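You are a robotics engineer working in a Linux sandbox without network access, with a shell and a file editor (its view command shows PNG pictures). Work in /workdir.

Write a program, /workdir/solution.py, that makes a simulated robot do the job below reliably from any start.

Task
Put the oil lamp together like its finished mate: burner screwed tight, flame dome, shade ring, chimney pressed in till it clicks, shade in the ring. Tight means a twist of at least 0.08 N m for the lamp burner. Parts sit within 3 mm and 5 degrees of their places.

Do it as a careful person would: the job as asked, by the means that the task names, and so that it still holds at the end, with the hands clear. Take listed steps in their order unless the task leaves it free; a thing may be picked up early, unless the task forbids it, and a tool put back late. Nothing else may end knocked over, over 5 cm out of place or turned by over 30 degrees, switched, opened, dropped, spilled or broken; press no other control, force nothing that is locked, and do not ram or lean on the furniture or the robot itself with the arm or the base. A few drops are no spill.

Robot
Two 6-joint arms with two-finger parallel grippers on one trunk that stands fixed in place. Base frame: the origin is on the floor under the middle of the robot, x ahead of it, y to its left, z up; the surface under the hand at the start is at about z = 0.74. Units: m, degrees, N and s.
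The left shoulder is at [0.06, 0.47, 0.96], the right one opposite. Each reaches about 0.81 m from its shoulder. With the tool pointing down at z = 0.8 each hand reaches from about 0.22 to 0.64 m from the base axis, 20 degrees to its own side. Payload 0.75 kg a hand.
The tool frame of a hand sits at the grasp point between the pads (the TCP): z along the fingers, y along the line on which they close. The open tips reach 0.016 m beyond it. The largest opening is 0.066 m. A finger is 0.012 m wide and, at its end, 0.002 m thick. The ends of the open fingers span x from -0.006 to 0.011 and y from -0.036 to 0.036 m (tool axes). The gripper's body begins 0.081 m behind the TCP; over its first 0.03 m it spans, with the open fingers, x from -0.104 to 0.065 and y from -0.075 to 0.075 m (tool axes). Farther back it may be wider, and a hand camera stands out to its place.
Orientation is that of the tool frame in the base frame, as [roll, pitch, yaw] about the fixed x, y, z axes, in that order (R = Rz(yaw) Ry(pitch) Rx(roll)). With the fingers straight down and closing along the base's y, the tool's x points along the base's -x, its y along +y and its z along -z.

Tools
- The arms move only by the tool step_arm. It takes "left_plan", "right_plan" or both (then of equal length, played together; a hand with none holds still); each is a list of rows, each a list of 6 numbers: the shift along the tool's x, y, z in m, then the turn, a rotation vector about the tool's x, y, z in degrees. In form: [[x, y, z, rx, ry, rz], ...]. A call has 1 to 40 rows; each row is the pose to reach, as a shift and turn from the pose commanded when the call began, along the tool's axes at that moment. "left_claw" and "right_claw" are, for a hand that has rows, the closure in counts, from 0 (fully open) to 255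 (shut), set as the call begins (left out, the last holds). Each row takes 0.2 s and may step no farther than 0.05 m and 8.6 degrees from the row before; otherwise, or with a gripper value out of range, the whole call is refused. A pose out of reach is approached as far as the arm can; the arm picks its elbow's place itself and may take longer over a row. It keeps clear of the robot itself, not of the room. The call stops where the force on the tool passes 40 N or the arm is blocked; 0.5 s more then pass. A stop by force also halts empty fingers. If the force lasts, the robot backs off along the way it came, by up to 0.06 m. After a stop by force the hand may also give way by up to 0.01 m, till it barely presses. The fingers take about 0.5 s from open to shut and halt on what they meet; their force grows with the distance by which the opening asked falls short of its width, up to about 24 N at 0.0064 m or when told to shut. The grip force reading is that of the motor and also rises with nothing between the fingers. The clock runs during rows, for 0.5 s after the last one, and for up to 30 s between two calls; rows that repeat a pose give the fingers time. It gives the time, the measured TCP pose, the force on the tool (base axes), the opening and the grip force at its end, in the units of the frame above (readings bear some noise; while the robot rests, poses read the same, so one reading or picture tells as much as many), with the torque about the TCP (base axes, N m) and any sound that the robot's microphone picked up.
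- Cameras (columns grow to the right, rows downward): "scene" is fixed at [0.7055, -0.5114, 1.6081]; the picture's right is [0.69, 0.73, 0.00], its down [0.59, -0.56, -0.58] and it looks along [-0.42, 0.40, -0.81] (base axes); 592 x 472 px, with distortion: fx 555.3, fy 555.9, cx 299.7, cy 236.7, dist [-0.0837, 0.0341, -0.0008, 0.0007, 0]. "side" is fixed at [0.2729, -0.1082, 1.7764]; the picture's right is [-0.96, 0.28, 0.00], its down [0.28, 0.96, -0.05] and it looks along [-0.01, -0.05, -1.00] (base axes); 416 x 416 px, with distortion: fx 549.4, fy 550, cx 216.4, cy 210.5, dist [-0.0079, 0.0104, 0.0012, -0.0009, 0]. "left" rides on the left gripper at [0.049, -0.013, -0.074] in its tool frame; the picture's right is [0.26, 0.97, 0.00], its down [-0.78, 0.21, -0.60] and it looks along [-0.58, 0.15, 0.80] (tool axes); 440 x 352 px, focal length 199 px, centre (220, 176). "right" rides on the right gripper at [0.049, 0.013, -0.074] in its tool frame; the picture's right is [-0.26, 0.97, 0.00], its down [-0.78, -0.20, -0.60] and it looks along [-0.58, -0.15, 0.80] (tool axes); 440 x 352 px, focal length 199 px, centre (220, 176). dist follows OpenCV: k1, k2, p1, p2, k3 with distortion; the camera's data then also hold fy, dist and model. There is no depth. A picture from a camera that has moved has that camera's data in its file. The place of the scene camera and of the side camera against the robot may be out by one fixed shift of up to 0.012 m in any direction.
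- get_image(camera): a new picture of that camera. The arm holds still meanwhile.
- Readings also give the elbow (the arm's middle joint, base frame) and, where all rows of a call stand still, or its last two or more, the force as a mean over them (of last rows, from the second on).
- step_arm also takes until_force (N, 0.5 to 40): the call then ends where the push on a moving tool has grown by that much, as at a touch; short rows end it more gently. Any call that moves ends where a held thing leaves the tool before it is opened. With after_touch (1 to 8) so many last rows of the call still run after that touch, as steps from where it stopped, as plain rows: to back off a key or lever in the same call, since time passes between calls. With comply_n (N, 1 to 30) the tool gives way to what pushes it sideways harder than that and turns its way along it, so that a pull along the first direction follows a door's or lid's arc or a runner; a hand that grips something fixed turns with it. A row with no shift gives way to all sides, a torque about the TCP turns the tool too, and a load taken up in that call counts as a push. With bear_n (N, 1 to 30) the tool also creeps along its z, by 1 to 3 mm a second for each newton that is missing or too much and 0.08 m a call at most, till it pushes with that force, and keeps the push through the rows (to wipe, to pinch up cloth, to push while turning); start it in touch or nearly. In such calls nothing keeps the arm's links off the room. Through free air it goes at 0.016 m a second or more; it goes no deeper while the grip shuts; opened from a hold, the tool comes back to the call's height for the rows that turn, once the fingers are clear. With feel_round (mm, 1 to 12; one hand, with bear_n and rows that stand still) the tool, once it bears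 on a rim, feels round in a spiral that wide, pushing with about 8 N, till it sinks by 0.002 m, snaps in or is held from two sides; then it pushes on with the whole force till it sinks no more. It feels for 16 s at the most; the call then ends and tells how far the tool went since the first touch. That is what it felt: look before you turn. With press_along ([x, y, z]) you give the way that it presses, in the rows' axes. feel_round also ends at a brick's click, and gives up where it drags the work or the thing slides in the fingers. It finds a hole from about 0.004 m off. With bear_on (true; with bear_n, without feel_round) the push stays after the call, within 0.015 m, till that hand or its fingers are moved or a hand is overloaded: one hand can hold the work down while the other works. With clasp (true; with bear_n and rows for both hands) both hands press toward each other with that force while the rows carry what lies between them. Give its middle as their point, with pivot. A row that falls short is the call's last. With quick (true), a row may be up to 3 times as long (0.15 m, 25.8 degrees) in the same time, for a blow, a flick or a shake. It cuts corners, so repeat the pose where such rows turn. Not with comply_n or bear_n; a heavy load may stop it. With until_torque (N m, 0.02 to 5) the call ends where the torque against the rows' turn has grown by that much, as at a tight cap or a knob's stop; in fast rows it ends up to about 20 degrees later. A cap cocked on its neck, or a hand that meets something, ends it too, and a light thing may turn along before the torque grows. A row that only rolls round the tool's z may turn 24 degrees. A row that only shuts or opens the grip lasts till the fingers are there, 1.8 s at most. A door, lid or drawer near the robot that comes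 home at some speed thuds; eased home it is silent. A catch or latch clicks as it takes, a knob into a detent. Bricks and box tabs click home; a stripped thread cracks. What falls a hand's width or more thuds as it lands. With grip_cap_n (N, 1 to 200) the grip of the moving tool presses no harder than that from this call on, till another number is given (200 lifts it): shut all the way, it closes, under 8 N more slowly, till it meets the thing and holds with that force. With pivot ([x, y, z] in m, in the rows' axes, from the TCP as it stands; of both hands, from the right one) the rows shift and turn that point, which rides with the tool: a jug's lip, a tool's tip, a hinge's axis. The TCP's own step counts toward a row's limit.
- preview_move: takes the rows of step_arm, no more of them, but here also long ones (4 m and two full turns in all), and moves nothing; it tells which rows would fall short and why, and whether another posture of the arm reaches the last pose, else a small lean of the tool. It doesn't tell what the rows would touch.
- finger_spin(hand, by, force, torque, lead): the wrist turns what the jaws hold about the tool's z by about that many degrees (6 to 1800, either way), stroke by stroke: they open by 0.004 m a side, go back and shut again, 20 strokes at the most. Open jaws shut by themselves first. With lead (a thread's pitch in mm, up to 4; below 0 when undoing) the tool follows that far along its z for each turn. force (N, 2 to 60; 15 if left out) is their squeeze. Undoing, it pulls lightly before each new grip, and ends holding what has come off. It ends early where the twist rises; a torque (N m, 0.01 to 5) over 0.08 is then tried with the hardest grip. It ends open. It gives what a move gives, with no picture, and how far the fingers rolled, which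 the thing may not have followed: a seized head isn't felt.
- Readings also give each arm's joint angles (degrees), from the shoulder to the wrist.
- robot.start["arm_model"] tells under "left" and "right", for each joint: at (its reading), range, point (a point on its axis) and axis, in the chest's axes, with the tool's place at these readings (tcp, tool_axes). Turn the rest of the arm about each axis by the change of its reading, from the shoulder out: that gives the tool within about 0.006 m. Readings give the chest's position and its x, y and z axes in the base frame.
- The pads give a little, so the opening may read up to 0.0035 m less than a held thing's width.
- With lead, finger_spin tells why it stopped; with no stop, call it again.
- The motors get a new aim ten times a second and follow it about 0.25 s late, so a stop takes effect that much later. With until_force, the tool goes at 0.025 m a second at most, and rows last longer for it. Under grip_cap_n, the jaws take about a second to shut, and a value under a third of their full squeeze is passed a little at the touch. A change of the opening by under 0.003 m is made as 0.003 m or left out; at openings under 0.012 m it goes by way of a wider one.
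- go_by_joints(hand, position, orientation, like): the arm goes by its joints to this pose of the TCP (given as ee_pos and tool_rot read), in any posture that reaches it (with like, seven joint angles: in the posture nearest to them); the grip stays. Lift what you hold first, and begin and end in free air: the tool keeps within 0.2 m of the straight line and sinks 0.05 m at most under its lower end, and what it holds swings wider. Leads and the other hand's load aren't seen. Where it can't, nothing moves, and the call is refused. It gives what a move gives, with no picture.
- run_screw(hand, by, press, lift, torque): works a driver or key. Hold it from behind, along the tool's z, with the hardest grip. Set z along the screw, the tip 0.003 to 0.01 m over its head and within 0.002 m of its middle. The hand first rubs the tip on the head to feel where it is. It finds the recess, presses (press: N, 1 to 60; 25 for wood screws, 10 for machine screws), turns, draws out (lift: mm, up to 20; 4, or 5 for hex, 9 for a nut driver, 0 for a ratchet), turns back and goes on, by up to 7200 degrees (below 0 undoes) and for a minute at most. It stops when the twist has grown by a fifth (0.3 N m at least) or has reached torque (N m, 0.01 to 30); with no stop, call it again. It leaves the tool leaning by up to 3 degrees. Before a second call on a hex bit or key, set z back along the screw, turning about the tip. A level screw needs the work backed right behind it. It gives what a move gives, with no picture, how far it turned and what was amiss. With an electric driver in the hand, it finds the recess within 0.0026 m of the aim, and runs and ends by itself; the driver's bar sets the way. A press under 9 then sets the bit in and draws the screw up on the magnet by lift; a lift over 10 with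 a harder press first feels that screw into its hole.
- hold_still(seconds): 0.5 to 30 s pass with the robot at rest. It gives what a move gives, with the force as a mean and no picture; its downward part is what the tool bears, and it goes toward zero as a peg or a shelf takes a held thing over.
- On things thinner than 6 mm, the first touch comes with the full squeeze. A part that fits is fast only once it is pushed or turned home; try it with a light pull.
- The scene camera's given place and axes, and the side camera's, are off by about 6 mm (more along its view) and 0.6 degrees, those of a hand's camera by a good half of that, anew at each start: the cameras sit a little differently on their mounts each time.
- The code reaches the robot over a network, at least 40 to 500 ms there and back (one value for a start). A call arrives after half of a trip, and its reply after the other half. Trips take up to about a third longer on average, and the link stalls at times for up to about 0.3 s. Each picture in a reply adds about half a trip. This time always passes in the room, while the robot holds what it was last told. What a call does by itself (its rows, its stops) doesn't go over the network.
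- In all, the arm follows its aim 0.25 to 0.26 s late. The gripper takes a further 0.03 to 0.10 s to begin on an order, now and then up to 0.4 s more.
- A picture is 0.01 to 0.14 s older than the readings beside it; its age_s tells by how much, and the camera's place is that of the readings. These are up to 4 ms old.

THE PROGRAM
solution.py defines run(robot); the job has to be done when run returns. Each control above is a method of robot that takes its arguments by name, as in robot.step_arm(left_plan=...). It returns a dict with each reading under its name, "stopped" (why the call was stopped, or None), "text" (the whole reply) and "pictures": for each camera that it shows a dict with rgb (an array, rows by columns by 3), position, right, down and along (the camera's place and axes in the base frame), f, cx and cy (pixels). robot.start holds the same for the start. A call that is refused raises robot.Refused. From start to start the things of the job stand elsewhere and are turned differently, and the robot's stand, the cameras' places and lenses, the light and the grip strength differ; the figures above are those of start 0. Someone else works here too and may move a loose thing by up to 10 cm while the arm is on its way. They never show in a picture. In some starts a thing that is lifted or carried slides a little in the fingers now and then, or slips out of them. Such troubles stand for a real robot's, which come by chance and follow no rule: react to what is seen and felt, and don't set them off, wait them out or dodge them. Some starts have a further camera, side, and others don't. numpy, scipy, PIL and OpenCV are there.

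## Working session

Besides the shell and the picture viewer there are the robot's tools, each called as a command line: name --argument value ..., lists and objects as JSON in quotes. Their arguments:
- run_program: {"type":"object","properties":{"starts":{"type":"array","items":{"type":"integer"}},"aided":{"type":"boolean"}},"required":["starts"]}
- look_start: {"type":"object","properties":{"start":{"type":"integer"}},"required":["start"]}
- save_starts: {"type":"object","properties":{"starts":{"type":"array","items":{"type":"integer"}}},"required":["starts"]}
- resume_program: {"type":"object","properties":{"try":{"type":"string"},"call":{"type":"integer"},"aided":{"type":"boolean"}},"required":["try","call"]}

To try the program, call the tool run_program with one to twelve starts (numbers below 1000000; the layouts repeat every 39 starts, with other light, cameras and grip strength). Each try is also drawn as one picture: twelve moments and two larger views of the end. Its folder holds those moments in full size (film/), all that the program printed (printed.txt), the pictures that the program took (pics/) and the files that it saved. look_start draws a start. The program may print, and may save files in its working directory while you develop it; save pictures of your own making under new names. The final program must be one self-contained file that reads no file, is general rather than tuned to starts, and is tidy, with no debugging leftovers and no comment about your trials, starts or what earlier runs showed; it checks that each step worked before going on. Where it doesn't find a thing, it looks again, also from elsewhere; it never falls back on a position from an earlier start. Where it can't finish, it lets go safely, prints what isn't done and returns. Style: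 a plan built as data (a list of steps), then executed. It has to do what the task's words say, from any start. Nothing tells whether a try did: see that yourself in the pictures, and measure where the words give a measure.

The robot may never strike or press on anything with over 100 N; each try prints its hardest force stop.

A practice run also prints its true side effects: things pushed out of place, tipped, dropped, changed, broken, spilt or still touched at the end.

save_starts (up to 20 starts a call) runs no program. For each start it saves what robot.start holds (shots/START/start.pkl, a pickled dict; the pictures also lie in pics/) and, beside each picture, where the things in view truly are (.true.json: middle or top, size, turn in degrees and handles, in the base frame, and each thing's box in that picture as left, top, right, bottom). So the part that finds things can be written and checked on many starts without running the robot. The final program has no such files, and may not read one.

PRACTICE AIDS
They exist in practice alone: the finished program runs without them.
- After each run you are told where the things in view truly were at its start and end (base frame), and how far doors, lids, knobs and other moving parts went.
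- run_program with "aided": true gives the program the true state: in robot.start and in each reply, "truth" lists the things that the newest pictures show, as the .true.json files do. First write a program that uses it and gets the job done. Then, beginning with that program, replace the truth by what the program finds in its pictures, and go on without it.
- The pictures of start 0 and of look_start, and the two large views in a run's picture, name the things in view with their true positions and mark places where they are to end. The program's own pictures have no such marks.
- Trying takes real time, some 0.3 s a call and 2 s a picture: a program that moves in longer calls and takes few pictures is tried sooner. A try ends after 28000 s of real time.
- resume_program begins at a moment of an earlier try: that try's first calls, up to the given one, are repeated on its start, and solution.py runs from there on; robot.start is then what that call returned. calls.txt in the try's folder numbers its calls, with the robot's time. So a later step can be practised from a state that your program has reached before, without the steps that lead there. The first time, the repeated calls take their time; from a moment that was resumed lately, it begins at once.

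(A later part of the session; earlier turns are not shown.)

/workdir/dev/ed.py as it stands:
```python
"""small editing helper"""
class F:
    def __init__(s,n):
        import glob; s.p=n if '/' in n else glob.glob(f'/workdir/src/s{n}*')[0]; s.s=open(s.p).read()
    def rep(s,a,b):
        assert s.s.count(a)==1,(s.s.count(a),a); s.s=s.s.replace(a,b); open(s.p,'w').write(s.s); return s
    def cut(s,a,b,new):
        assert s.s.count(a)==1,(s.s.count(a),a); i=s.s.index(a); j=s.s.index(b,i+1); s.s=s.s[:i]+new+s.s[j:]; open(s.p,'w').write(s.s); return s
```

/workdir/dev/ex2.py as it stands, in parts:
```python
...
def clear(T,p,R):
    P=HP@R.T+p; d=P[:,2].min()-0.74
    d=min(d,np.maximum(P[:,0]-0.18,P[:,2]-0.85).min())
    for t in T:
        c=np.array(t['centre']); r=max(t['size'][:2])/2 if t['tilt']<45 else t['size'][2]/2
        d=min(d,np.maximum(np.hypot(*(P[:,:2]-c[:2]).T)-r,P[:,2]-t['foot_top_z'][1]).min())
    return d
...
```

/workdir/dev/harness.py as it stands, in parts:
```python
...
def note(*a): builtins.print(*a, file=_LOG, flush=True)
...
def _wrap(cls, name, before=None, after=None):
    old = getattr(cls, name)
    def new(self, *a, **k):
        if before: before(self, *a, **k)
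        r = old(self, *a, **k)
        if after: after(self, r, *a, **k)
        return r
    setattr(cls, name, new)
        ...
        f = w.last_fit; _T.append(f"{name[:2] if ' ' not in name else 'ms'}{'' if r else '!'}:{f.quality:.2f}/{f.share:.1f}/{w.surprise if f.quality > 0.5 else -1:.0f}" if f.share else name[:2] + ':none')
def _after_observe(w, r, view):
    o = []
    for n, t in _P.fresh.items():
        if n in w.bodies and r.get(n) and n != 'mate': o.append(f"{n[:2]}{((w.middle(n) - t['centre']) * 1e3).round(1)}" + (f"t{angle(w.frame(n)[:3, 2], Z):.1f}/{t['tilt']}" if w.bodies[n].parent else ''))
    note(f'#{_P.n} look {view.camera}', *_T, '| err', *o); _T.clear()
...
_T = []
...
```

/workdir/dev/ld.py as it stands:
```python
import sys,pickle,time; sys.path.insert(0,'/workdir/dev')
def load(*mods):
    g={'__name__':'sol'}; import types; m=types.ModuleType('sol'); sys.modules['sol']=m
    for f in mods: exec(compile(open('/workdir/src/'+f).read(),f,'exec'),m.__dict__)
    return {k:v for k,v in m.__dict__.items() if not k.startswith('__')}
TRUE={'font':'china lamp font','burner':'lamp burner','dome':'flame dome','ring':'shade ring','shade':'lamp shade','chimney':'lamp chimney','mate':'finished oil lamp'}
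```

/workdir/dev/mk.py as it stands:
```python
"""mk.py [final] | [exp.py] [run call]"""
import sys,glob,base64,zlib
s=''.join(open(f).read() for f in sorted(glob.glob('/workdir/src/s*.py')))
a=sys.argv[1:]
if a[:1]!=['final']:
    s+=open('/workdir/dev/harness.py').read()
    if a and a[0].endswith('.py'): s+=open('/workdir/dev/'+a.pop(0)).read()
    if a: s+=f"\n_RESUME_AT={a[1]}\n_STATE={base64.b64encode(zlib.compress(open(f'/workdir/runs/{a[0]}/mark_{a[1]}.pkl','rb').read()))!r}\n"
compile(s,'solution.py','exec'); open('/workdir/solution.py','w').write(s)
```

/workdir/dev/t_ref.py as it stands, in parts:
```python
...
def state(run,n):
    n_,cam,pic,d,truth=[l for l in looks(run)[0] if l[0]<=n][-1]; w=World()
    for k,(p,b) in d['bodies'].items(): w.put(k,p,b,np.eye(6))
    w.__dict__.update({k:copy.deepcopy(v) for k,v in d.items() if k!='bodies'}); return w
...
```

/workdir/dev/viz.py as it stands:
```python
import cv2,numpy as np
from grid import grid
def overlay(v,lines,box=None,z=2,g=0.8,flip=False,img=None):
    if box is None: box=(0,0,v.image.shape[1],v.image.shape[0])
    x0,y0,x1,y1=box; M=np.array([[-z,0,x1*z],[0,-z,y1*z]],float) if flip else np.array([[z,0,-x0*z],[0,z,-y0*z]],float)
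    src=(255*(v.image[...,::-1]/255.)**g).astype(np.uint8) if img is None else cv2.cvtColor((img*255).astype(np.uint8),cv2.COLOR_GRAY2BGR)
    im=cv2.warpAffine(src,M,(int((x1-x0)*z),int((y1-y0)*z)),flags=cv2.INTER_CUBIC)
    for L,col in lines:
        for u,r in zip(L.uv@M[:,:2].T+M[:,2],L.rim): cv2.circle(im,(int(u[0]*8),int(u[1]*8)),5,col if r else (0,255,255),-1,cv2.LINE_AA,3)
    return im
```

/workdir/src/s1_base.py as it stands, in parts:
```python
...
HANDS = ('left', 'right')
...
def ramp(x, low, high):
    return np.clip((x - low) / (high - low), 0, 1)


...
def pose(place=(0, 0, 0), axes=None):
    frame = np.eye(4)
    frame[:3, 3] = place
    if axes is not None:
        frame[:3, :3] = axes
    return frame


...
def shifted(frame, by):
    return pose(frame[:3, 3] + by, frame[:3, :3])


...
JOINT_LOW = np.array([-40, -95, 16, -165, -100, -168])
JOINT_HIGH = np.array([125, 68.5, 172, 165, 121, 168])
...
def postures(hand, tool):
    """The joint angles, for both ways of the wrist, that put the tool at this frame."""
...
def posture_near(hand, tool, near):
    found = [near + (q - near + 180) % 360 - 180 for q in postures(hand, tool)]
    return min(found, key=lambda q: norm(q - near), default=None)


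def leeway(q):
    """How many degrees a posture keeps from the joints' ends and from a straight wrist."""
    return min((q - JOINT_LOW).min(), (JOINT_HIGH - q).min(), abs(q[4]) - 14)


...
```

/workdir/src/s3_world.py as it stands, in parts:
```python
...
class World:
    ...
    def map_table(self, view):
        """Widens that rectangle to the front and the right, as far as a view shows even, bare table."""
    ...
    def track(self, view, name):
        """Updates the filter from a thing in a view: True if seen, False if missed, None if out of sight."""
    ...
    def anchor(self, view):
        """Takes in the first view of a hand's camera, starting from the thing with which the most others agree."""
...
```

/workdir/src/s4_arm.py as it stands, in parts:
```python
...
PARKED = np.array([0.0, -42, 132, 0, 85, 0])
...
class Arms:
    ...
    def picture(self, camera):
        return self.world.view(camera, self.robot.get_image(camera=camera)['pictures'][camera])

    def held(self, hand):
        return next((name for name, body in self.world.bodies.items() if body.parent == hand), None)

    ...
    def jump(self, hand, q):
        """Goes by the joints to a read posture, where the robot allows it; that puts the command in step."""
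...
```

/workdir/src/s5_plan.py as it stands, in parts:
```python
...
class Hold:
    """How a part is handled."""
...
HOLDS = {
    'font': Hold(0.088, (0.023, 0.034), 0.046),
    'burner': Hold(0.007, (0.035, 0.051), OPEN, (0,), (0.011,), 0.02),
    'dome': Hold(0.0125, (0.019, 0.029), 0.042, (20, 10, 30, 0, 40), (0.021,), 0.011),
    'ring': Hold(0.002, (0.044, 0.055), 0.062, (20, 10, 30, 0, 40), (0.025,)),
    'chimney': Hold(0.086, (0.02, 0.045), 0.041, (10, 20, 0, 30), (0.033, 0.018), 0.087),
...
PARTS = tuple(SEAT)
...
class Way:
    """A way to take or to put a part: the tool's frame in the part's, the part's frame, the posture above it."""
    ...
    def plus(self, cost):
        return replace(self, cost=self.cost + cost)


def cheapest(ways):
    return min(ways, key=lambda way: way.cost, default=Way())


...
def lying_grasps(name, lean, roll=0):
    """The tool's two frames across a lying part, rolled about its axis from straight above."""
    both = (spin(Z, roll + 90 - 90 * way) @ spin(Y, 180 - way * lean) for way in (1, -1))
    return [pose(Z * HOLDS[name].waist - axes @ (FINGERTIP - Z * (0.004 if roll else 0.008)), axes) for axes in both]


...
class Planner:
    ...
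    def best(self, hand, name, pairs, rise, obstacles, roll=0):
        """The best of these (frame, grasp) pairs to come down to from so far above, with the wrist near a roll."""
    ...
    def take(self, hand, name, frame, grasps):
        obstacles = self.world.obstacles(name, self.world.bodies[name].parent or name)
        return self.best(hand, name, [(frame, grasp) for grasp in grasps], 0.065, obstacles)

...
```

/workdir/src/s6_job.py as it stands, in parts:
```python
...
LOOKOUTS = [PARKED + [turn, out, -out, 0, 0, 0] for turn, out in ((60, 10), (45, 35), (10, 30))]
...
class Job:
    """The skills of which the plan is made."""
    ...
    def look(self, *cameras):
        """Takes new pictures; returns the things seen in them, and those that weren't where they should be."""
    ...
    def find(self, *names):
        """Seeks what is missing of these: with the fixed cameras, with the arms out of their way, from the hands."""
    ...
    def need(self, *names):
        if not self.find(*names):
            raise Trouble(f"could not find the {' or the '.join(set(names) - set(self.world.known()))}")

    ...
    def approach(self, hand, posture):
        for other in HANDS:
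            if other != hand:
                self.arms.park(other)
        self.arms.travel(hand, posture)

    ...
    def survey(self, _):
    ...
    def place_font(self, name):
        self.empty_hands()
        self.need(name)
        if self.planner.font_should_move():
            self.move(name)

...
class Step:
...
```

```bash
cd /workdir; cat > dev/short.sh <<'E'
#!/bin/bash
# compact log: short.sh [rundir]
d=${1:-$(ls -d /workdir/runs/* | tail -1)}; [ -d "$d" ] || d=$(ls -d /workdir/runs/$1 2>/dev/null || ls -d /workdir/runs/$1* | head -1)
sed -E "s/  */ /g; s/ step / /; s/\[ /[/g; s/ \]/]/g; s/, 'grip_cap_n': 200//; s/\{'(right|left)_claw': ([0-9]+)\}/claw\2/; s/ [0-9.]+s ([lr]) n=/ \1/; s/ \(the readings are from after the stop\)//; s/ stops so far: [0-9]+, the hardest at [0-9]+ N//; s/(stopped in row [0-9]+[^;]*);.*/\1/; s/, /,/g; s/gap /g/; s/ F \[[^]]*\] \[[^]]*\]//" $d/log.txt
E
echo == 1; dev/short.sh 029_start1 | grep -B12 -A14 -m1 "Trouble when I came to set the flame" | cut -c1-200; echo == 5; dev/short.sh 029_start5 | sed -n 12,75p | cut -c1-200
```

```text
== 1
#108 r6 [457.3 -104.6 901.] g23.8
 settle [-0.67 0.71 0.79] [-0.11 0.04 0.09] q [41. 27. 83. 5. 49. -14.]
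#109 look right fo:0.92/0.3/0 bu:0.84/0.8/1 do:0.88/0.6/0 ma:0.96/0.2/0 ri:0.91/0.2/1 ch:0.88/0.7/0 | err fo[1.8 3.6 0.] do[3.1 4.3 -0.4]t0.1/1 ri[3.6 3.6 0.5] bu[2.5 3.8 0.5]t0.0/0 ch[2.6 3.6 0.1]
MARK offered dome 109
>> sink right dome 0
#110 r8 [458.2 -104.9 878.1] g23.8
 misfit [-0.75 -0.61 -0.86] 0.2
>> leave right dome font
#111 r5 [458.3 -104.8 878.] g23.8
 press 0 moved [-0.01 0.02 0.03 0.03 -0.05 -0.12] lag [-0.01 0.33 0.13 -0.02 -0.31 -0.08]
#112 r3 claw93 [458.3 -105.3 878.3] g39.3 stopped in row 1 (right hand): the force on the tool passed its limit at 40 N
#113 r7 [461.1 -103.7 909.] g36.0 stopped in row 3 (right hand): the held thing left the tool
PRINT Trouble when I came to set the flame dome on the burner: the right arm was stopped: stopped in row 3 (right hand): the held thing left the tool
>> recover
#114 r3 claw31 [461.3 -104.2 908.9] g58.0
#115 r8 [463.5 -103.3 970.9] g58.0
#116 look right fo:0.87/0.2/0 bu:0.89/0.5/1 ma:0.78/0.6/0 ri:0.92/1.0/1 do:0.93/0.9/1 ch:0.89/0.9/0 | err fo[2.2 4.3 0.] do[2. 3.4 -0.2]t0.9/0 ri[3.5 3.7 0.5] bu[2.9 4.4 0.5]t0.0/0 ch[2.5 3.5 0.1]
MARK dome 116
STEP set the shade ring on the burner
>> pick ring ('left',1.48,20,[41.0,53.0,52.0,-1.0,55.0,4.0])
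#117 l3 claw15 [219.5 470.5 1021.2] g62.0
#118 219.5s go_b r n=0 [463.4 -103.2 972.4] g58.0
#119 r22 [219.1 -480.3 1025.7] g58.0
#120 l33 [541.8 57.6 823.4] g62.0
#121 look left fo:0.94/0.2/5 ri:0.80/0.9/1 ms:0.50/0.9/17 ma!:0.45/1.0/-1 | err fo[0.6 5.6 0.] ri[1.4 5.5 0.5]
turn ring 0.49 0.0 2 151.0
>> pick ring ('left',1.63,20,[42.0,53.0,52.0,-6.0,55.0,16.0])
== 5
search dome ['scene','side'] True [1.01 1. 0.02] [0.524,0.036,0.753]
search ring ['scene','side'] True [0.86 0.86] [0.484,0.151,0.744]
search chimney ['scene','side'] True [1.05 1.05 1.02] [0.574,-0.251,0.76]
MARK None 6
STEP stand the font within reach
>> move font
>> pick font ('right',4.73,10,[42.0,33.0,70.0,-1.0,66.0,8.0])
#7 r3 claw77 [219.8 -470.4 1021.1] g46.0
#8 r26 [462.7 -108.8 909.3] g46.0
#9 look right fo:0.96/1.0/2 ms:0.79/0.8/2 ri:0.94/0.6/1 ma:0.85/1.0/1 bu:0.96/1.0/1 ch:0.92/1.0/6 | err fo[-5.7 4.8 0.] ri[-6.1 5.5 0.5] bu[-4.9 4.8 0.] ch[-5.5 3.8 0.2]
#10 r8 [468.2 -111.4 860.6] g46.0
 settle [-0.67 -0.29 0.31] [-0.28 0.36 0.04] q [42. 36. 75. -1. 59. 8.]
#11 look right fo:0.91/1.0/1 ms:0.93/0.5/2 ri:0.82/0.2/0 ma:0.94/1.0/1 bu:0.96/1.0/0 ch:0.95/0.5/3 | err fo[-5.6 4.1 0.] ri[-6.4 4.8 0.5] bu[-5.1 4.3 0.] ch[-5.6 3.8 0.1]
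#12 r6 [468.3 -110.9 845.6] g46.0
 settle [-0.35 -0.2 0.57] [-0.03 0.24 0.4] q [42. 37. 76. -1. 57. 8.]
#13 look right fo:0.81/0.9/1 ms:0.64/0.6/1 ma:0.95/1.0/1 bu:0.96/1.0/0 ch:0.97/0.4/1 | err fo[-5.6 3.8 0.] bu[-5. 4.2 0.] ch[-5.6 3.8 0.1]
#14 r3 claw255 [468.4 -109.9 845.4] g29.3
#15 look right fo:0.85/0.8/1 ri:0.87/0.4/1 ma:0.96/0.7/0 bu:0.90/0.6/0 ch:0.95/0.4/1 | err fo[-6. 3.7 0.1]t0.4/0 ri[-6.5 4.1 0.5] bu[-5.1 4.1 0.] ch[-5.6 3.7 0.1]
#16 r8 [467.6 -109.7 884.4] g0.0 stopped in row 6 (right hand): the held thing left the tool
PRINT Trouble when I came to stand the font within reach: the font is not between the fingers.
>> recover
#17 r3 claw31 [467.9 -109.4 884.5] g57.8
#18 r8 [469.6 -108. 946.2] g57.8
#19 look right ms:0.84/0.8/2 ri:0.89/0.8/0 ma:0.89/1.0/0 bu:0.96/1.0/0 ch:0.86/1.0/3 do:1.00/0.5/0 | err do[-6.2 3.4 0.5] ri[-6.7 4.2 0.5] bu[-5.2 4. 0.] ch[-6. 3.6 0.2]
search font ['right'] True [0.54 -0.06 -0.16] [0.461,-0.122,0.788]
>> move font
>> pick font ('right',4.28,10,[41.0,32.0,74.0,-0.0,65.0,1.0])
#20 r3 claw77 [470.5 -107.4 952.] g45.8
#21 73.1s go_b r n=0 [470.6 -107.3 952.2] g45.8
#22 r3 [467.4 -120. 910.4] g45.8
#23 look right fo:0.97/1.0/1 ms:0.85/0.8/1 ri:0.91/0.3/0 ma:0.88/1.0/1 bu:0.96/1.0/0 ch:0.87/1.0/1 | err fo[-5. 3.8 0.] ri[-6.7 4.1 0.5] bu[-5.1 4. 0.] ch[-5.8 3.6 0.2]
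#24 r8 [467.2 -119.7 861.3] g45.8
 settle [-0.34 -0.43 0.39] [0.06 0.22 0.02] q [41. 35. 78. 0. 58. 0.]
#25 look right fo:0.88/1.0/1 ms:0.89/0.5/1 ma:0.96/1.0/0 bu:0.95/0.9/0 ch:0.96/0.5/1 | err fo[-5. 3.5 0.] bu[-5.2 3.9 0.] ch[-5.8 3.6 0.1]
#26 r6 [467.6 -119.3 846.2] g45.8
#27 r2 [467.2 -119.1 845.4] g45.8
 settle [0.4 -0.08 0.38] [0.16 0.08 -0.26] q [41. 36. 79. 0. 55. 1.]
#28 look right fo:0.86/0.9/1 ms:0.59/0.6/1 ma:0.95/1.0/0 bu:0.91/0.9/0 ch:0.95/0.4/1 | err fo[-5. 3.4 0.] bu[-5.2 3.8 0.] ch[-5.8 3.5 0.1]
#29 r3 claw255 [466.8 -118.6 844.6] g28.7
#30 look right fo:0.90/0.8/0 ms:0.58/0.7/0 ri:0.86/0.3/0 ma:0.97/1.0/1 bu:0.95/0.5/0 ch:0.95/0.4/1 | err fo[-5.3 3.6 0.1]t0.4/0 ri[-6.9 3.7 0.5] bu[-5.3 3.8 0.] ch[-5.8 3.5 0.1]
#31 r8 [467.6 -119.3 882.5] g0.0 stopped in row 6 (right hand): the held thing left the tool
PRINT Trouble when I came to stand the font within reach: the font is not between the fingers.
>> recover
#32 r3 claw31 [468. -119.1 882.6] g57.8
#33 r8 [469.8 -118.1 943.9] g57.8
#34 look right ms:0.83/0.8/1 ri:0.99/0.5/0 ma:0.89/1.0/0 bu:1.00/1.0/0 ch:0.90/1.0/0 | err ri[-6.8 3.7 0.5] bu[-5.3 3.8 0.] ch[-5.8 3.5 0.1]
search font ['right'] True [0.41 -0.09 -0.12] [0.454,-0.128,0.788]
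MARK font 34
STEP screw the burner tight
>> pick burner ('right',3.1,30,[32.0,56.0,49.0,16.0,49.0,-33.0])
#35 r3 claw0 [470.6 -118. 946.9] g65.7
#36 95.9s go_b r n=0 [470.7 -118. 947.1] g65.7
#37 r11 [607.5 -84.6 831.7] g65.7
fingers right True [5.1 3.12 -4.86]
#38 look right ms:0.60/1.0/0 bu:0.88/1.0/1 ri:0.90/0.5/1 ma:0.94/1.0/2 do:1.00/1.0/0 | err do[-6.7 3.1 0.5] ri[-7.3 3.7 0.5] bu[-5.9 3.9 0.]
turn burner 0.6 0.03 -69 -68.0
>> pick burner ('right',3.39,30,[30.0,58.0,44.0,21.0,54.0,-44.0])
#39 r3 claw0 [607.6 -84.9 829.9] g65.7
#40 r2 [606.3 -87. 828.] g65.7
#41 look right ms:0.60/0.9/2 bu:0.85/1.0/0 ma:0.94/0.8/1 ri:0.88/0.5/2 do:0.98/1.0/0 | err do[-6.9 2.8 0.5] ri[-7.3 3.7 0.5] bu[-6.1 3.8 0.]
#42 r6 [605.2 -86.6 799.9] g65.7
 settle [0.07 -1.51 -2.16] [-0.23 -0.02 0.04] q [30. 61. 45. 22. 51. -46.]
#43 look right ms!:0.17/0.9/-1 bu:0.85/1.0/1 ma:0.89/0.8/1 do:0.98/0.6/0 | err do[-6.9 2.8 0.5] bu[-6.1 3.9 0.]
#44 r7 [604.3 -83.7 763.4] g65.7
```

```bash
cd /workdir; echo == 9; dev/short.sh 029_start9 | grep -B32 -A34 -m1 "Trouble when I came to set the flame" | cut -c1-200; echo == 19; dev/short.sh 029_start19 | grep -B12 -A14 -m1 "Trouble when I came to set the shade in" | cut -c1-200
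```

```text
== 9
#82 look right fo:0.83/0.2/0 do:0.94/1.0/2 ri:0.98/0.4/0 | err fo[-1.2 -2.1 0.] do[-0.8 -2.5 0.5] ri[-0.1 -3.4 0.5]
#83 r6 [478.5 -102.4 770.6] g42.1
#84 r4 [479. -101.7 767.6] g42.1
#85 r5 [479.2 -101.9 770.2] g42.1
 settle [-0.07 -0.19 -0.36] [0.09 -0.11 -0.02] q [38. 52. 64. 11. 61. -75.]
#86 look right do:0.93/1.0/0 ri:0.97/0.4/0 | err do[-0.7 -2.5 0.5] ri[-0.1 -3.5 0.5]
#87 r3 claw255 [479.1 -102.2 769.] g23.8
#88 look right do:0.95/0.5/0 | err do[-1.3 -2.8 0.2]t0.7/0
#89 r8 [479. -103.1 808.2] g23.8
#90 look right fo:0.74/0.4/2 ma:0.90/0.2/0 ch:1.00/0.2/0 do:0.95/0.5/0 | err fo[-1.4 -1.9 0.] do[-1.3 -2.8 -0.1]t0.7/0 ch[-1.4 -2.9 0.2]
#91 r16 [353.9 -102.7 928.7] g23.8
#92 look right sh:0.99/0.2/0 fo:0.91/0.9/3 bu:0.94/0.9/5 do:0.97/0.5/0 ch:0.85/1.0/2 | err fo[-1.1 -2.2 0.] do[-2.3 -2.9 0.]t0.6/1 sh[-1.9 -2. 0.5] bu[-0.7 -2.1 0.8]t0.1/0 ch[-1.5 -2.7 0.1]
>> align right dome 0.021
#93 r6 [354.3 -102.1 906.3] g23.8
 settle [-0.28 -0.08 1.77] [0.06 0.03 0.16] q [51. 20. 93. 2. 58. -8.]
#94 look right sh:0.98/0.2/0 fo:0.91/0.8/0 bu:0.92/0.8/2 do:0.95/0.5/0 ch:0.88/0.8/2 | err fo[-1. -2.3 0.] do[-2. -2.4 0.3]t0.2/1 sh[-1.8 -2.1 0.5] bu[-0.7 -2.3 0.9]t0.2/0 ch[-1.3 -2.7 0.1]
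MARK offered dome 94
>> sink right dome 0
#95 r8 [355.8 -100.1 885.9] g23.8
 misfit [-0.04 -2.76 2.2] 0.7
#96 look right fo:0.87/0.7/3 bu:0.94/0.7/10 do:0.80/0.6/3 ch:0.97/0.7/4 | err fo[-0.9 -2.5 -1.] do[-1.9 -2.2 -1.6]t8.4/9 bu[-1.5 -3.2 0.2]t0.3/1 ch[-1.5 -2.8 0.1]
>> leave right dome font
#97 r5 [354.6 -101.2 885.1] g23.8
 press 0 moved [-0. -0.02 0.1 0.09 0.23 -0.13] lag [0.01 0.32 0.25 0.09 0.05 -0.14]
#98 r3 claw93 [354.8 -100.9 885.1] g41.7
#99 r7 [354.6 -101. 912.4] g41.7
#100 look right sh:0.96/0.2/1 fo:0.88/0.7/1 bu:0.93/0.9/1 ms:0.87/0.2/2 ma:0.92/0.3/0 do:0.75/1.0/4 ch:0.89/0.8/1 | err fo[-0.9 -3. 0.] do[-2.3 -4.1 0.5]t9.2/0 sh[-2. -2.1 0.5] bu[-0.5 -2.8 1.3]t0.3/0
>> inspect dome
#101 r3 claw0 [355.5 -101.3 914.5] g65.5
#102 r16 [284.3 -184. 928.8] g65.5
#103 look right sh:0.94/0.7/0 fo:0.94/0.9/2 bu:0.89/0.7/0 ms:0.93/0.7/1 ma:0.97/0.9/1 do:0.96/1.0/2 ch:0.73/0.9/0 | err fo[-1. -2.9 0.] do[-2.4 -3.9 0.5]t6.8/0 sh[-2. -2.2 0.5] bu[-0.6 -2.7 1.3]t0.4/0
 inspected burner[0.3 0.8 0.37] dome[3.35 0.96 6.8]
PRINT Trouble when I came to set the flame dome on the burner: the dome does not sit right.
>> recover
#104 r3 claw2 [284.1 -184.4 928.6] g65.5
#105 r8 [283.1 -184.3 978.5] g65.5
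#106 look right sh:0.96/0.6/0 fo:0.94/0.9/1 bu:0.91/0.8/0 ms:0.93/0.7/1 ma:0.89/0.8/0 do:0.97/1.0/1 ch:0.70/1.0/0 | err fo[-1. -2.8 0.] do[-2.2 -3.6 0.4]t5.7/0 sh[-2. -2.2 0.5] bu[-0.6 -2.6 1.3]t0.4/0
>> pick dome ('right',0.17,20,[50.0,14.0,94.0,2.0,58.0,-7.0])
#107 r3 claw93 [284. -184.6 981.2] g41.7
#108 r10 [351.6 -106.4 950.4] g41.7
#109 look right fo:0.93/0.5/1 bu:0.95/0.9/1 ms:0.98/0.3/1 ma:0.88/0.4/0 do:0.78/0.9/5 ch:0.79/1.0/0 | err fo[-0.8 -2.7 0.] do[-2.6 -3.9 1.1]t3.5/0 bu[-0.4 -2.5 1.4]t0.4/0 ch[-1.4 -2.9 0.1]
#110 r8 [351.6 -105.1 911.2] g41.7
 settle [0.24 0.56 2.86] [-0.09 0.11 0.15] q [50. 16. 100. 3. 48. -8.]
#111 look right fo:0.92/0.5/2 bu:0.88/0.9/2 ms:0.86/0.3/1 do:0.89/1.0/8 ma:0.95/0.3/1 ch:0.96/0.7/1 | err fo[-0.7 -2.6 0.] do[-2.4 -3.7 1.2]t1.3/0 bu[-0.3 -2.4 1.4]t0.5/0 ch[-1.4 -2.9 0.1]
#112 r6 [352.8 -106.4 889.5] g41.7
#113 r2 [352.8 -106.7 887.8] g41.7
 settle [0.71 -0.58 0.73] [0.11 0.03 -0.16] q [50. 17. 104. 4. 40. -9.]
#114 look right fo:0.95/0.5/1 bu:0.89/0.8/3 do:0.93/1.0/5 ms:0.77/0.4/1 ma:0.97/0.3/0 ch:1.00/0.7/1 | err fo[-0.7 -2.6 0.] do[-2.3 -3.5 0.9]t0.3/0 bu[-0.4 -2.5 1.5]t0.6/0 ch[-1.4 -2.9 0.1]
#115 r3 claw255 [352.8 -106. 887.4] g23.8
#116 look right fo:0.97/0.4/2 bu:0.89/0.7/3 do:0.88/0.6/1 ch:0.97/0.7/1 | err fo[-0.6 -2.8 0.] do[-2.2 -3.3 0.1]t1.0/0 bu[-1.4 -1.6 1.5]t0.7/0 ch[-1.3 -3. 0.1]
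#117 r7 [352.5 -106.9 915.4] g23.8
#118 look right fo:0.97/0.4/1 bu:0.92/0.9/1 do:0.94/0.6/1 ri:0.89/0.3/1 ch:0.93/0.7/1 | err fo[-0.8 -2.1 0.] do[-1.9 -3.3 -0.2]t1.0/0 ri[-0.1 -3.5 0.5] bu[-0.5 -1.9 1.5]t0.8/0 ch[-1.2 -3.1 0.1]
#119 r2 [352.2 -105.8 933.6] g23.8
#120 look right fo:0.97/0.4/0 bu:0.90/0.9/2 do:0.93/0.6/0 ri:0.96/0.3/0 ch:0.87/0.8/1 | err fo[-0.8 -2.1 0.] do[-1.7 -2.7 -0.2]t0.2/1 ri[-0.1 -3.5 0.5] bu[-0.5 -1.9 1.5]t0.8/0 ch[-1.2 -3. 0.1]
>> align right dome 0.021
#121 r6 [353.6 -105.5 910.4] g23.8
 settle [0.14 0.1 1.59] [0.32 -0.16 0.14] q [50. 15. 102. 4. 45. -10.]
#122 look right fo:0.96/0.4/2 bu:0.91/0.9/1 do:0.90/0.6/0 ri:0.89/0.2/0 ch:0.99/0.7/1 | err fo[-0.7 -2.1 0.] do[-1.2 -2.9 0.4]t0.5/0 ri[-0.2 -3.6 0.5] bu[-0.4 -2. 1.5]t0.9/0 ch[-1. -3.1 0.1]
MARK offered dome 122
>> sink right dome 0
#123 r8 [353.7 -105.1 887.3] g23.4
 misfit [-0.11 -0.82 -0.19] 0.4
>> leave right dome font
#124 r5 [353.4 -105.3 887.2] g23.4
 press 0 moved [0. 0.05 -0.05 0. 0.1 -0.1] lag [-0.01 0.32 0.07 0.06 -0.07 -0.17]
#125 r3 claw93 [353.6 -105.5 887.3] g41.3
#126 r7 [353.1 -106.1 912.5] g41.3
== 19
#239 look right sh:0.95/0.8/5 | err sh[-7.8 -4.8 0.6]
#240 r8 [568. -333.8 838.1] g65.9
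 settle [-0.73 0.25 1.79] [-0. 0.03 -0.21] q [14. 30. 94. 1. 36. -2.]
#241 look right sh:0.89/0.9/1 | err sh[-7.9 -4.7 0.6]
#242 r6 [568.5 -333.8 821.4] g65.9
 settle [-0.3 0.07 0.27] [-0.22 0.1 0.05] q [14. 32. 95. 1. 34. -3.]
#243 look right sh:0.81/0.9/0 | err sh[-7.9 -4.8 0.6]
#244 r3 claw255 [568.7 -334. 820.9] g49.3
#245 look right sh:0.80/0.7/3 | err sh[-7.7 -4.4 0.2]t3.0/0
#246 r8 [566.9 -336.6 857.6] g49.3
#247 look right sh:0.80/0.7/1 | err sh[-7.9 -3.6 0.6]t3.4/0
#248 r22 [568.4 -290.1 934.1] g0.0 stopped in row 5 (right hand): the held thing left the tool
PRINT Trouble when I came to set the shade in the ring: the shade is not between the fingers.
>> recover
#249 r3 claw31 [567.7 -289.8 933.8] g57.8
#250 r8 [567.6 -290.7 993.9] g57.8
#251 look right ma:0.95/0.2/0 | err
search shade ['right'] True [0.27] [0.574,-0.331,0.775]
>> pick shade ('right',0.11,20,[15.0,27.0,88.0,0.0,45.0,-1.0])
#252 r3 claw0 [567.6 -290.7 995.2] g65.7
#253 496.4s go_b r n=0 [567.8 -291.1 995.4] g65.7
#254 r4 [577.6 -321. 885.] g65.7
#255 look right sh:0.95/0.8/1 | err sh[-7.9 -4.1 0.6]
#256 r8 [577.8 -320.2 835.8] g65.7
 settle [-0.32 -1.28 -0.24] [-0.11 0.06 -0.24] q [15. 32. 91. 0. 37. -1.]
#257 look right sh:0.90/0.9/1 | err sh[-8. -4.2 0.6]
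#258 r5 [577.4 -318.7 821.4] g65.7
```

```bash
cd /workdir/dev; python3 rl.py 029_start1 109:burner:40- 116:burner:40- r029_start9 103:burner:40- 94:burner:40- 96:burner:40- 96:burner:40 s480; cd ..; grep -h -A3 "leave .* dome font" runs/02[2-9]*/log.txt | grep "claw': 93" | sed -E 's/.*gap/gap/' | cut -c1-150
```

```text
gap 41.8 F [-1.9, -2.4, -0.5] [0.16, -0.14, -0.03]
gap 42.3 F [-3.0, -2.9, 0.3] [0.24, -0.19, -0.02]
gap 41.4 F [-0.5, 1.6, 2.6] [-0.11, -0.2, -0.06]
gap 41.5 F [-2.0, -1.3, 1.4] [0.07, -0.26, -0.01]
gap 42.0 F [2.7, 1.1, 3.2] [-0.18, 0.22, 0.02] stops so far: 2, the hardest at 40 N
gap 42.2 F [1.1, 0.7, 4.0] [-0.26, 0.1, 0.05]
gap 39.3 F [1.1, 2.3, -0.4] [0.0, 0.21, -0.03] stops so far: 1, the hardest at 40 N stopped in row 1 (right hand): the force on the tool passed its li
gap 42.0 F [1.2, 0.7, 2.3] [0.26, -0.04, -0.03]
gap 42.4 F [1.7, 0.3, 2.9] [-0.06, 0.21, -0.07]
gap 41.6 F [4.4, -6.2, 3.1] [0.17, 0.2, -0.04]
gap 42.5 F [-1.9, -2.2, 1.9] [-0.17, 0.0, 0.07]
gap 41.7 F [3.0, 3.0, 1.5] [-0.16, 0.15, 0.0] stops so far: 1, the hardest at 40 N
gap 41.3 F [-2.2, -2.9, -0.3] [0.11, -0.02, -0.04] stops so far: 1, the hardest at 40 N
```

View /workdir/out/g.png

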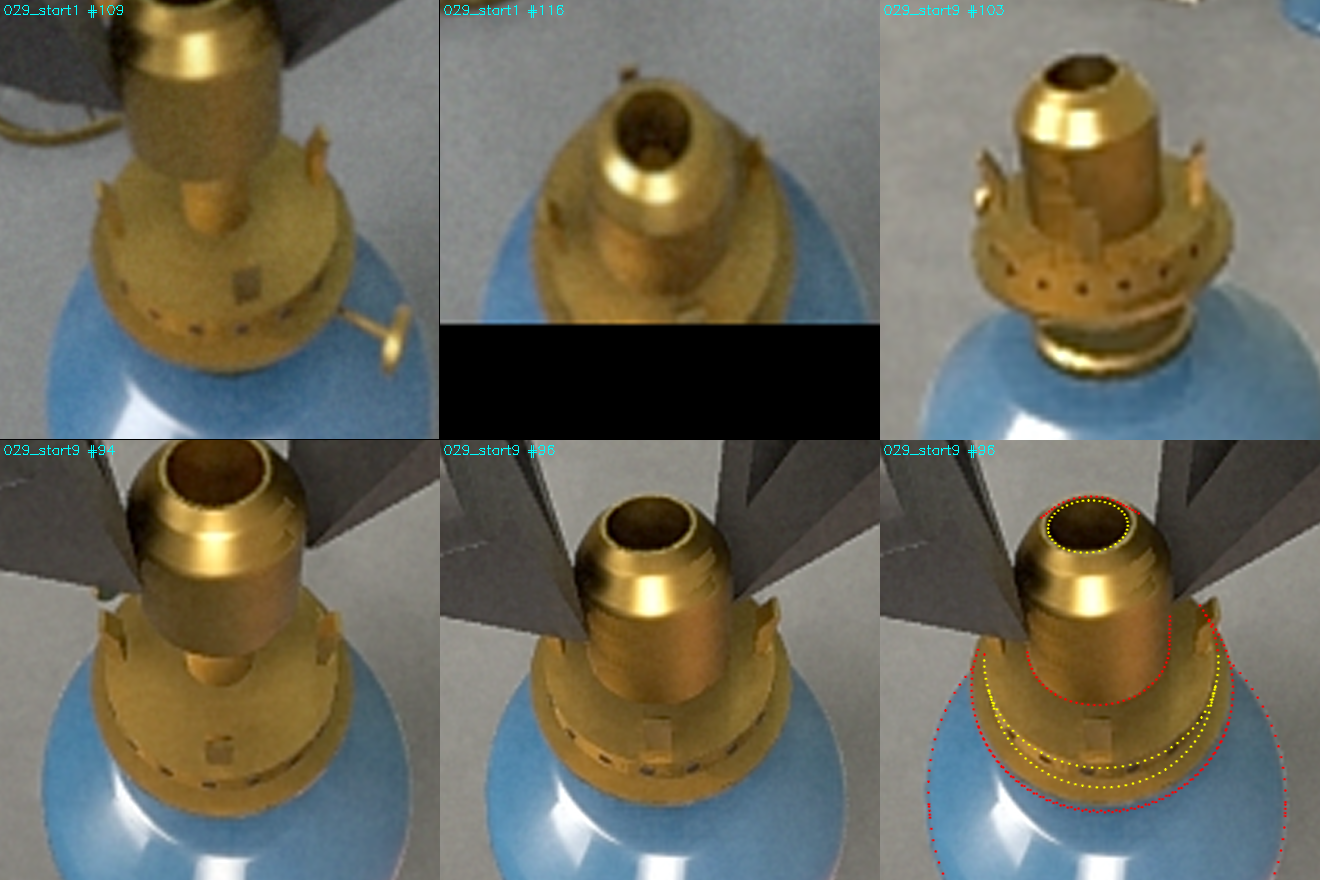

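```bash
cd /workdir/dev; python3 - <<'E'
from ed import F
F('1').rep('''def leeway(q):
    """How many degrees a posture keeps from the joints' ends and from a straight wrist."""
    return min((q - JOINT_LOW).min(), (JOINT_HIGH - q).min(), abs(q[4]) - 14)''','''def leeway(q, bend=0):
    """How many degrees a posture keeps from the joints' ends, a straight wrist and the elbow's least bend."""
    return min((q - JOINT_LOW).min(), (JOINT_HIGH - q).min(), abs(q[4]) - 14, q[2] - bend)''')
F('3').rep('''        self.state, self.doubt = best.state, best.doubt
        return most
''','''        self.state, self.doubt = best.state, best.doubt
        return most > 0
''')
f=F('5')
f.rep('''    waist: float = 0.0      # where on its axis it is taken when it lies
''','''    waists: tuple = ()      # where on its axis it is taken when it lies, the best first
    bend: float = 0.0       # that the elbow needs under its weight, or the force reading stops the arm
''')
f.rep("'font': Hold(0.088, (0.023, 0.034), 0.046),","'font': Hold(0.088, (0.023, 0.034), 0.046, bend=54),")
f.rep("(0.011,), 0.02),","(0.011,), (0.02,)),")
f.rep("Hold(0.0125, (0.019, 0.029), 0.042, (20, 10, 30, 0, 40), (0.021,), 0.011),","Hold(0.014, (0.019, 0.029), 0.042, (20, 10, 30, 0, 40), (0.021,), (0.011,)),")
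f.rep("(0.033, 0.018), 0.087),","(0.033, 0.018), (0.087, 0.099, 0.008)),")
f.rep("LEANS = (10, 20, 0, 30, 40, 50)\nSLANTS = (30, 22, 38, 10, 0, -15, -30, -45, 48)\n","LEANS = (10, 20, 0, 30, 40, 50, 60)\nSLANTS = (30, 22, 38, 10, 0, -15, -30, -45, 48)\nROLLS = (0, 14, -14, 22, -22, 29, -29, 38, -38, 48, -48)\n")
f.rep("def lying_grasps(name, lean, roll=0):","def lying_grasps(waist, lean, roll=0):")
f.rep("pose(Z * HOLDS[name].waist - axes","pose(Z * waist - axes")
f.rep("grasps = lying_grasps(name, rest[0] - SLANTS[0])","grasps = lying_grasps(HOLDS[name].waists[0], rest[0] - SLANTS[0])")
f.cut("        now, options, best = self.world.posture(hand), [], Way()","        for way, last in sorted(",'''        now, bend, options, best = self.world.posture(hand), HOLDS[name].bend, [], Way()
        for frame, grasp in pairs:
            for first in postures(hand, shifted(frame @ grasp, Z * rise)):
                last = posture_near(hand, frame @ grasp, first) if leeway(first, bend) > 0 else None
                if last is not None and leeway(last) > 0 and first[4] * last[4] > 0 and abs(last - first).max() < 45:
                    cost = 0.002 * (abs(first - now).max() + abs(first[5] - roll)) + 0.004 * abs(first[3])
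                    cost += 0.3 * (first[4] < 0) + ramp(min(leeway(first, bend), leeway(last)), 18, 0) ** 2
                    options.append((Way(cost, hand, grasp, frame, first), last))
''')
f.cut("            ways = [self.take(hand, name, frame, [grasp])","        return sorted((way for way in ways",'''            ways = []
            for choice, waist in enumerate(HOLDS[name].waists):
                if cheapest(ways).cost == np.inf:
                    ways = [self.take(hand, name, frame, [grasp]).plus(0.15 * rank + abs(roll) / 20 + choice)
                            for rank, slant in enumerate(SLANTS) for roll in ROLLS
                            for grasp in lying_grasps(waist, tilt - slant, roll)]
''')
f=F('6')
f.cut("        views = self.views\n        strays = {","        for name in strays:",'''        strays = {name for name in missed if world.bodies[name].parent is None} - {'mate'}
        if strays:
            views = self.views
            strays -= self.look(*self.arms.cameras)[0]
            self.views = ([self.arms.picture(hand)] if strays else views) + self.views
''')
f.rep("world.track(views[0], name)","world.track(self.views[0], name)")
f.rep("            if q is not None and leeway(q) > -5:","            if q is not None and leeway(q, HOLDS[arms.held(hand)].bend if arms.held(hand) else 0) > -5:")
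f.cut("    def survey(self, _):","    def place_font(",'''    def survey(self, _):
        for hand in HANDS:
            if not self.arms.in_step[hand]:
                self.arms.jump(hand, PARKED)
        self.find('mate', 'font', *PARTS)
        self.need('font')
        for view in self.views:
            self.world.map_table(view)

    def calibrate(self, _):
        for hand in HANDS:
            for posture in LOOKOUTS:
                self.approach(hand, posture)
                if self.world.anchor(self.arms.picture(hand)):
                    break

''')
f.rep("for turn, out in ((60, 10), (45, 35), (10, 30))]","for turn, out in ((45, 35), (65, 15), (10, 30))]")
f.rep("    Step('stand the font within reach'","    Step('look at the parts from each hand', Job.calibrate),\n    Step('stand the font within reach'")
E
cat >> harness.py <<'E'
_wrap(World, 'anchor', None, lambda w, r, v: (note('anchor', v.camera, r, np.degrees(w.state[w.slot[v.camera, 'joints']])), _T.clear()))
E
sed -i "s/^def _after_observe(w, r, view):/def _after_observe(w, r, view, *but):\n    if but: return/" harness.py
(python3 t_plan.py "range(0,39,2)" > ../out/a1.txt & python3 t_plan.py "range(1,39,2)" > ../out/a2.txt; wait); cat ../out/a1.txt ../out/a2.txt | sort -n
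```

```text
0 bu:r0(0.4) do:r20(0.6) ri:r20(0.6) ch>r76(1.8)[ 0.31 -0.12] ch:r10(0.3) sh:r20(0.4) 14s
1 bu:r0(0.5) do:r20(0.5) ri>l20(1.7)[0.33 0.04] ri:r20(0.3) ch>r-97(4.8)[ 0.55 -0.36]L ch>r-68(1.6)[ 0.55 -0.36] ch:r10(0.3) sh:r20(0.5) 19s
2 bu:r0(0.5) do:r20(0.7) ri:l20(0.6) ch>r-68(1.3)[ 0.35 -0.28] ch:r10(0.2) sh:r20(0.3) 21s
3 bu:r0(0.6) do:r10(0.4) ri:r20(0.9) ch>r76(2.2)[ 0.43 -0.16] ch:r10(0.2) sh:r20(0.7) 18s
4 bu:r0(0.7) do:r20(0.5) ri>l40(4.9)[0.35 0.  ] ri:r20(0.3) ch>r-68(1.5)[ 0.41 -0.38] ch:r10(0.3) sh:r20(0.5) 12s
5 fo>r10(4.9)[ 0.35 -0.06] bu>r30(2.9)[ 0.49 -0.14] bu:r0(0.5) do:l20(0.7) ri:l20(0.4) ch>r113(4.3)[ 0.53 -0.26]L ch>r-68(1.8)[ 0.53 -0.26] ch:r10(0.3) sh:r20(0.5) 55s
6 bu:r0(0.4) do:r20(0.6) ri:r20(0.3) ch>r76(1.8)[ 0.43 -0.12] ch:r10(0.3) sh:r20(0.4) 13s
7 bu>r20(2.0)[ 0.47 -0.14] bu:r0(0.5) do:r20(0.6) ri:r20(0.4) ch>l68(1.8)[ 0.33 -0.02] ch:r10(0.3) sh:r20(0.6) 11s
8 bu:r0(0.5) do:r10(0.6) ri:l20(0.4) ch>r98(3.8)[ 0.41 -0.2 ]L ch>r76(1.4)[ 0.49 -0.22] ch:r10(0.3) sh:r20(0.6) 23s
9 bu:r0(1.3) do:r10(0.7) ri:l20(0.7) ch>r76(2.9)[ 0.55 -0.26] ch:r10(0.3) sh:r20(0.5) 10s
10 bu>r20(2.5)[ 0.51 -0.14] bu:r0(0.6) do:l20(0.3) ri:l20(0.6) ch>r-97(3.6)[ 0.45 -0.22]L ch>r-68(1.4)[ 0.45 -0.22] ch:r10(0.3) sh:r20(0.6) 19s
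11 fo>r30(15.1)[ 0.37 -0.08] bu:r0(1.2) ch>r98(5.1)[ 0.53 -0.3 ]L do:r40(2.1) ri:l20(0.5) ch>r68(1.6)[ 0.53 -0.28] ch:r10(0.3) sh:r20(0.5) 42s
12 bu:r0(0.6) do:l30(2.0) ri:l20(0.4) ch>r-68(2.0)[ 0.45 -0.2 ] ch:r20(0.5) sh:r30(0.7) 5s
13 bu:r0(0.8) do:r10(0.5) ri:r30(1.6) ch>r68(2.4)[ 0.55 -0.3 ] ch:r10(0.3) sh:r20(0.5) 12s
14 bu>l10(1.8)[0.31 0.  ] bu:r0(0.5) do:r10(0.5) ri:r20(0.3) ch>r76(2.8)[ 0.51 -0.3 ] ch:r10(0.3) sh:r30(0.6) 12s
15 bu>l10(1.6)[0.29 0.04] bu:r0(0.6) do:r20(0.8) ri:l20(0.5) ch>r113(6.2)[ 0.31 -0.22]L ch>r68(1.7)[ 0.35 -0.22] ch:r10(0.3) sh:r20(0.4) 24s
16 bu:r0(0.5) do:r20(1.0) ri>l10(2.7)[0.31 0.1 ] ri:r20(0.5) ch>r-68(2.0)[ 0.41 -0.04] ch:r10(0.3) sh:r20(0.5) 13s
17 bu>r30(2.6)[ 0.53 -0.34] bu:r0(0.5) do:r20(0.5) ri>l20(2.6)[0.33 0.1 ] ri:r20(0.5) ch>r-68(1.5)[ 0.39 -0.32] ch:r10(0.3) sh:r20(0.3) 13s
18 bu:r0(0.7) do:r20(0.6) ri:r20(0.3) ch>r76(1.3)[ 0.47 -0.44] ch:r10(0.2) sh:r20(0.4) 8s
19 fo>l20(5.0)[0.37 0.  ] bu:r0(0.5) do:r30(1.3) ri:l20(0.6) ch>r-128(4.7)[ 0.41 -0.2 ]L ch>r-68(1.6)[ 0.41 -0.28] ch:r10(0.3) sh:r20(0.3) 56s
20 bu:r0(0.4) do:r20(0.5) ri:l20(0.4) ch>r-68(2.2)[ 0.45 -0.22] ch:r10(0.3) sh:r20(0.6) 14s
21 bu>r30(2.5)[ 0.35 -0.26] bu:r0(0.4) do:r20(0.8) ri>l20(3.3)[0.47 0.02] ri:r20(0.7) ch>l68(2.5)[0.33 0.1 ] ch:r20(0.5) sh:r20(0.3) 27s
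22 bu:r0(0.4) do:r20(0.4) ri:r20(0.5) ch>r-68(2.0)[ 0.39 -0.22] ch:r10(0.3) sh:r20(0.6) 12s
23 bu>r10(4.3)[ 0.31 -0.04] bu:l0(0.9) do:r20(0.6) ri:l20(1.0) ch>r68(1.6)[ 0.51 -0.34] ch:r20(0.5) sh:r30(0.8) 14s
24 bu>l10(1.4)[0.33 0.02] bu:r0(0.6) do:r20(0.3) ri:l30(1.9) ch>r-68(2.6)[ 0.55 -0.22] ch:r10(0.3) sh:r20(0.4) 14s
25 bu:r0(1.4) do:r20(0.6) ri:l30(0.9) ch>r76(1.6)[ 0.33 -0.18] ch:r10(0.3) sh:r20(0.6) 16s
26 bu:r0(0.8) do:r20(0.4) ri:l20(0.8) ch>r-113(4.0)[ 0.41 -0.38]L ch>r68(1.5)[ 0.49 -0.36] ch:r10(0.2) sh:r20(0.4) 13s
27 bu>r30(2.8)[ 0.55 -0.24] bu:r0(0.5) do:r30(1.1) ri:l30(1.3) ch>l76(3.4)[0.33 0.02] ch:r10(0.3) sh:r20(0.5) 18s
28 bu:r0(1.1) do:r20(0.6) ri:r20(0.4) ch>r76(1.7)[ 0.33 -0.08] ch:r10(0.3) sh:r20(0.6) 11s
29 bu:r0(0.5) do:r20(0.7) ri:r30(1.1) ch>r68(1.3)[ 0.47 -0.44] ch:r10(0.3) sh:r20(0.5) 9s
30 bu>r20(2.1)[ 0.55 -0.3 ] bu:r0(0.5) do:r20(0.6) ri:r20(0.4) ch>r-97(4.1)[ 0.37 -0.04]L ch>r-68(1.9)[ 0.53 -0.3 ] ch:r10(0.3) sh:r20(0.6) 37s
31 fo>r30(4.5)[ 0.49 -0.36] bu:r0(0.5) do:r20(0.4) ri>l10(3.5)[0.31 0.14] ri:r20(1.2) ch>r-68(1.3)[ 0.35 -0.18] ch:r10(0.2) sh:r20(0.3) 54s
32 fo>l50(7.5)[0.35 0.22] bu:l0(0.5) do>r10(1.7)[ 0.35 -0.04] do:l20(0.3) ri:l20(0.4) ch>r128(5.6)[ 0.37 -0.04]L ch>l-68(1.7)[0.39 0.06] ch:l10(0.3) sh>r10(1.4)[0.37 0.  ] sh:l20(0.3) 23s
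33 fo>r20(4.2)[ 0.45 -0.22] bu:r0(0.5) do:r20(0.4) ri>l20(2.2)[0.43 0.  ] ri:r20(0.3) ch>r68(3.9)[ 0.45 -0.38] ch:r10(0.2) sh:r20(0.3) 14s
34 bu:r0(1.0) do:r10(0.5) ri>l20(1.4)[0.33 0.04] ri:r20(0.3) ch>r68(1.3)[ 0.37 -0.3 ] ch:r10(0.2) sh:r20(0.3) 13s
35 bu:r0(0.5) do:r20(0.7) ri:r20(0.3) ch>r68(1.6)[ 0.47 -0.22] ch:r20(0.5) sh:r20(0.6) 12s
36 bu:r0(0.8) do:r20(0.5) ri>l10(1.2)[0.33 0.06] ri:r20(0.3) ch>r-68(1.4)[ 0.49 -0.24] ch:r10(0.2) sh:r20(0.5) 16s
37 bu:r0(0.4) do:r20(0.8) ri:r20(0.4) ch>r76(3.0)[ 0.33 -0.06] ch:r10(0.3) sh:r20(0.5) 18s
38 bu:r0(0.5) do:r20(0.6) ri:r20(1.0) ch>r-97(3.8)[ 0.45 -0.36]L ch>r-68(1.4)[ 0.45 -0.36] ch:r10(0.2) sh:r20(0.6) 28s
```

```bash
cd /workdir; python3 dev/mk.py; df -h . | tail -1
```

```text
/dev/vda        252G  3.0G   79G   4% /
```

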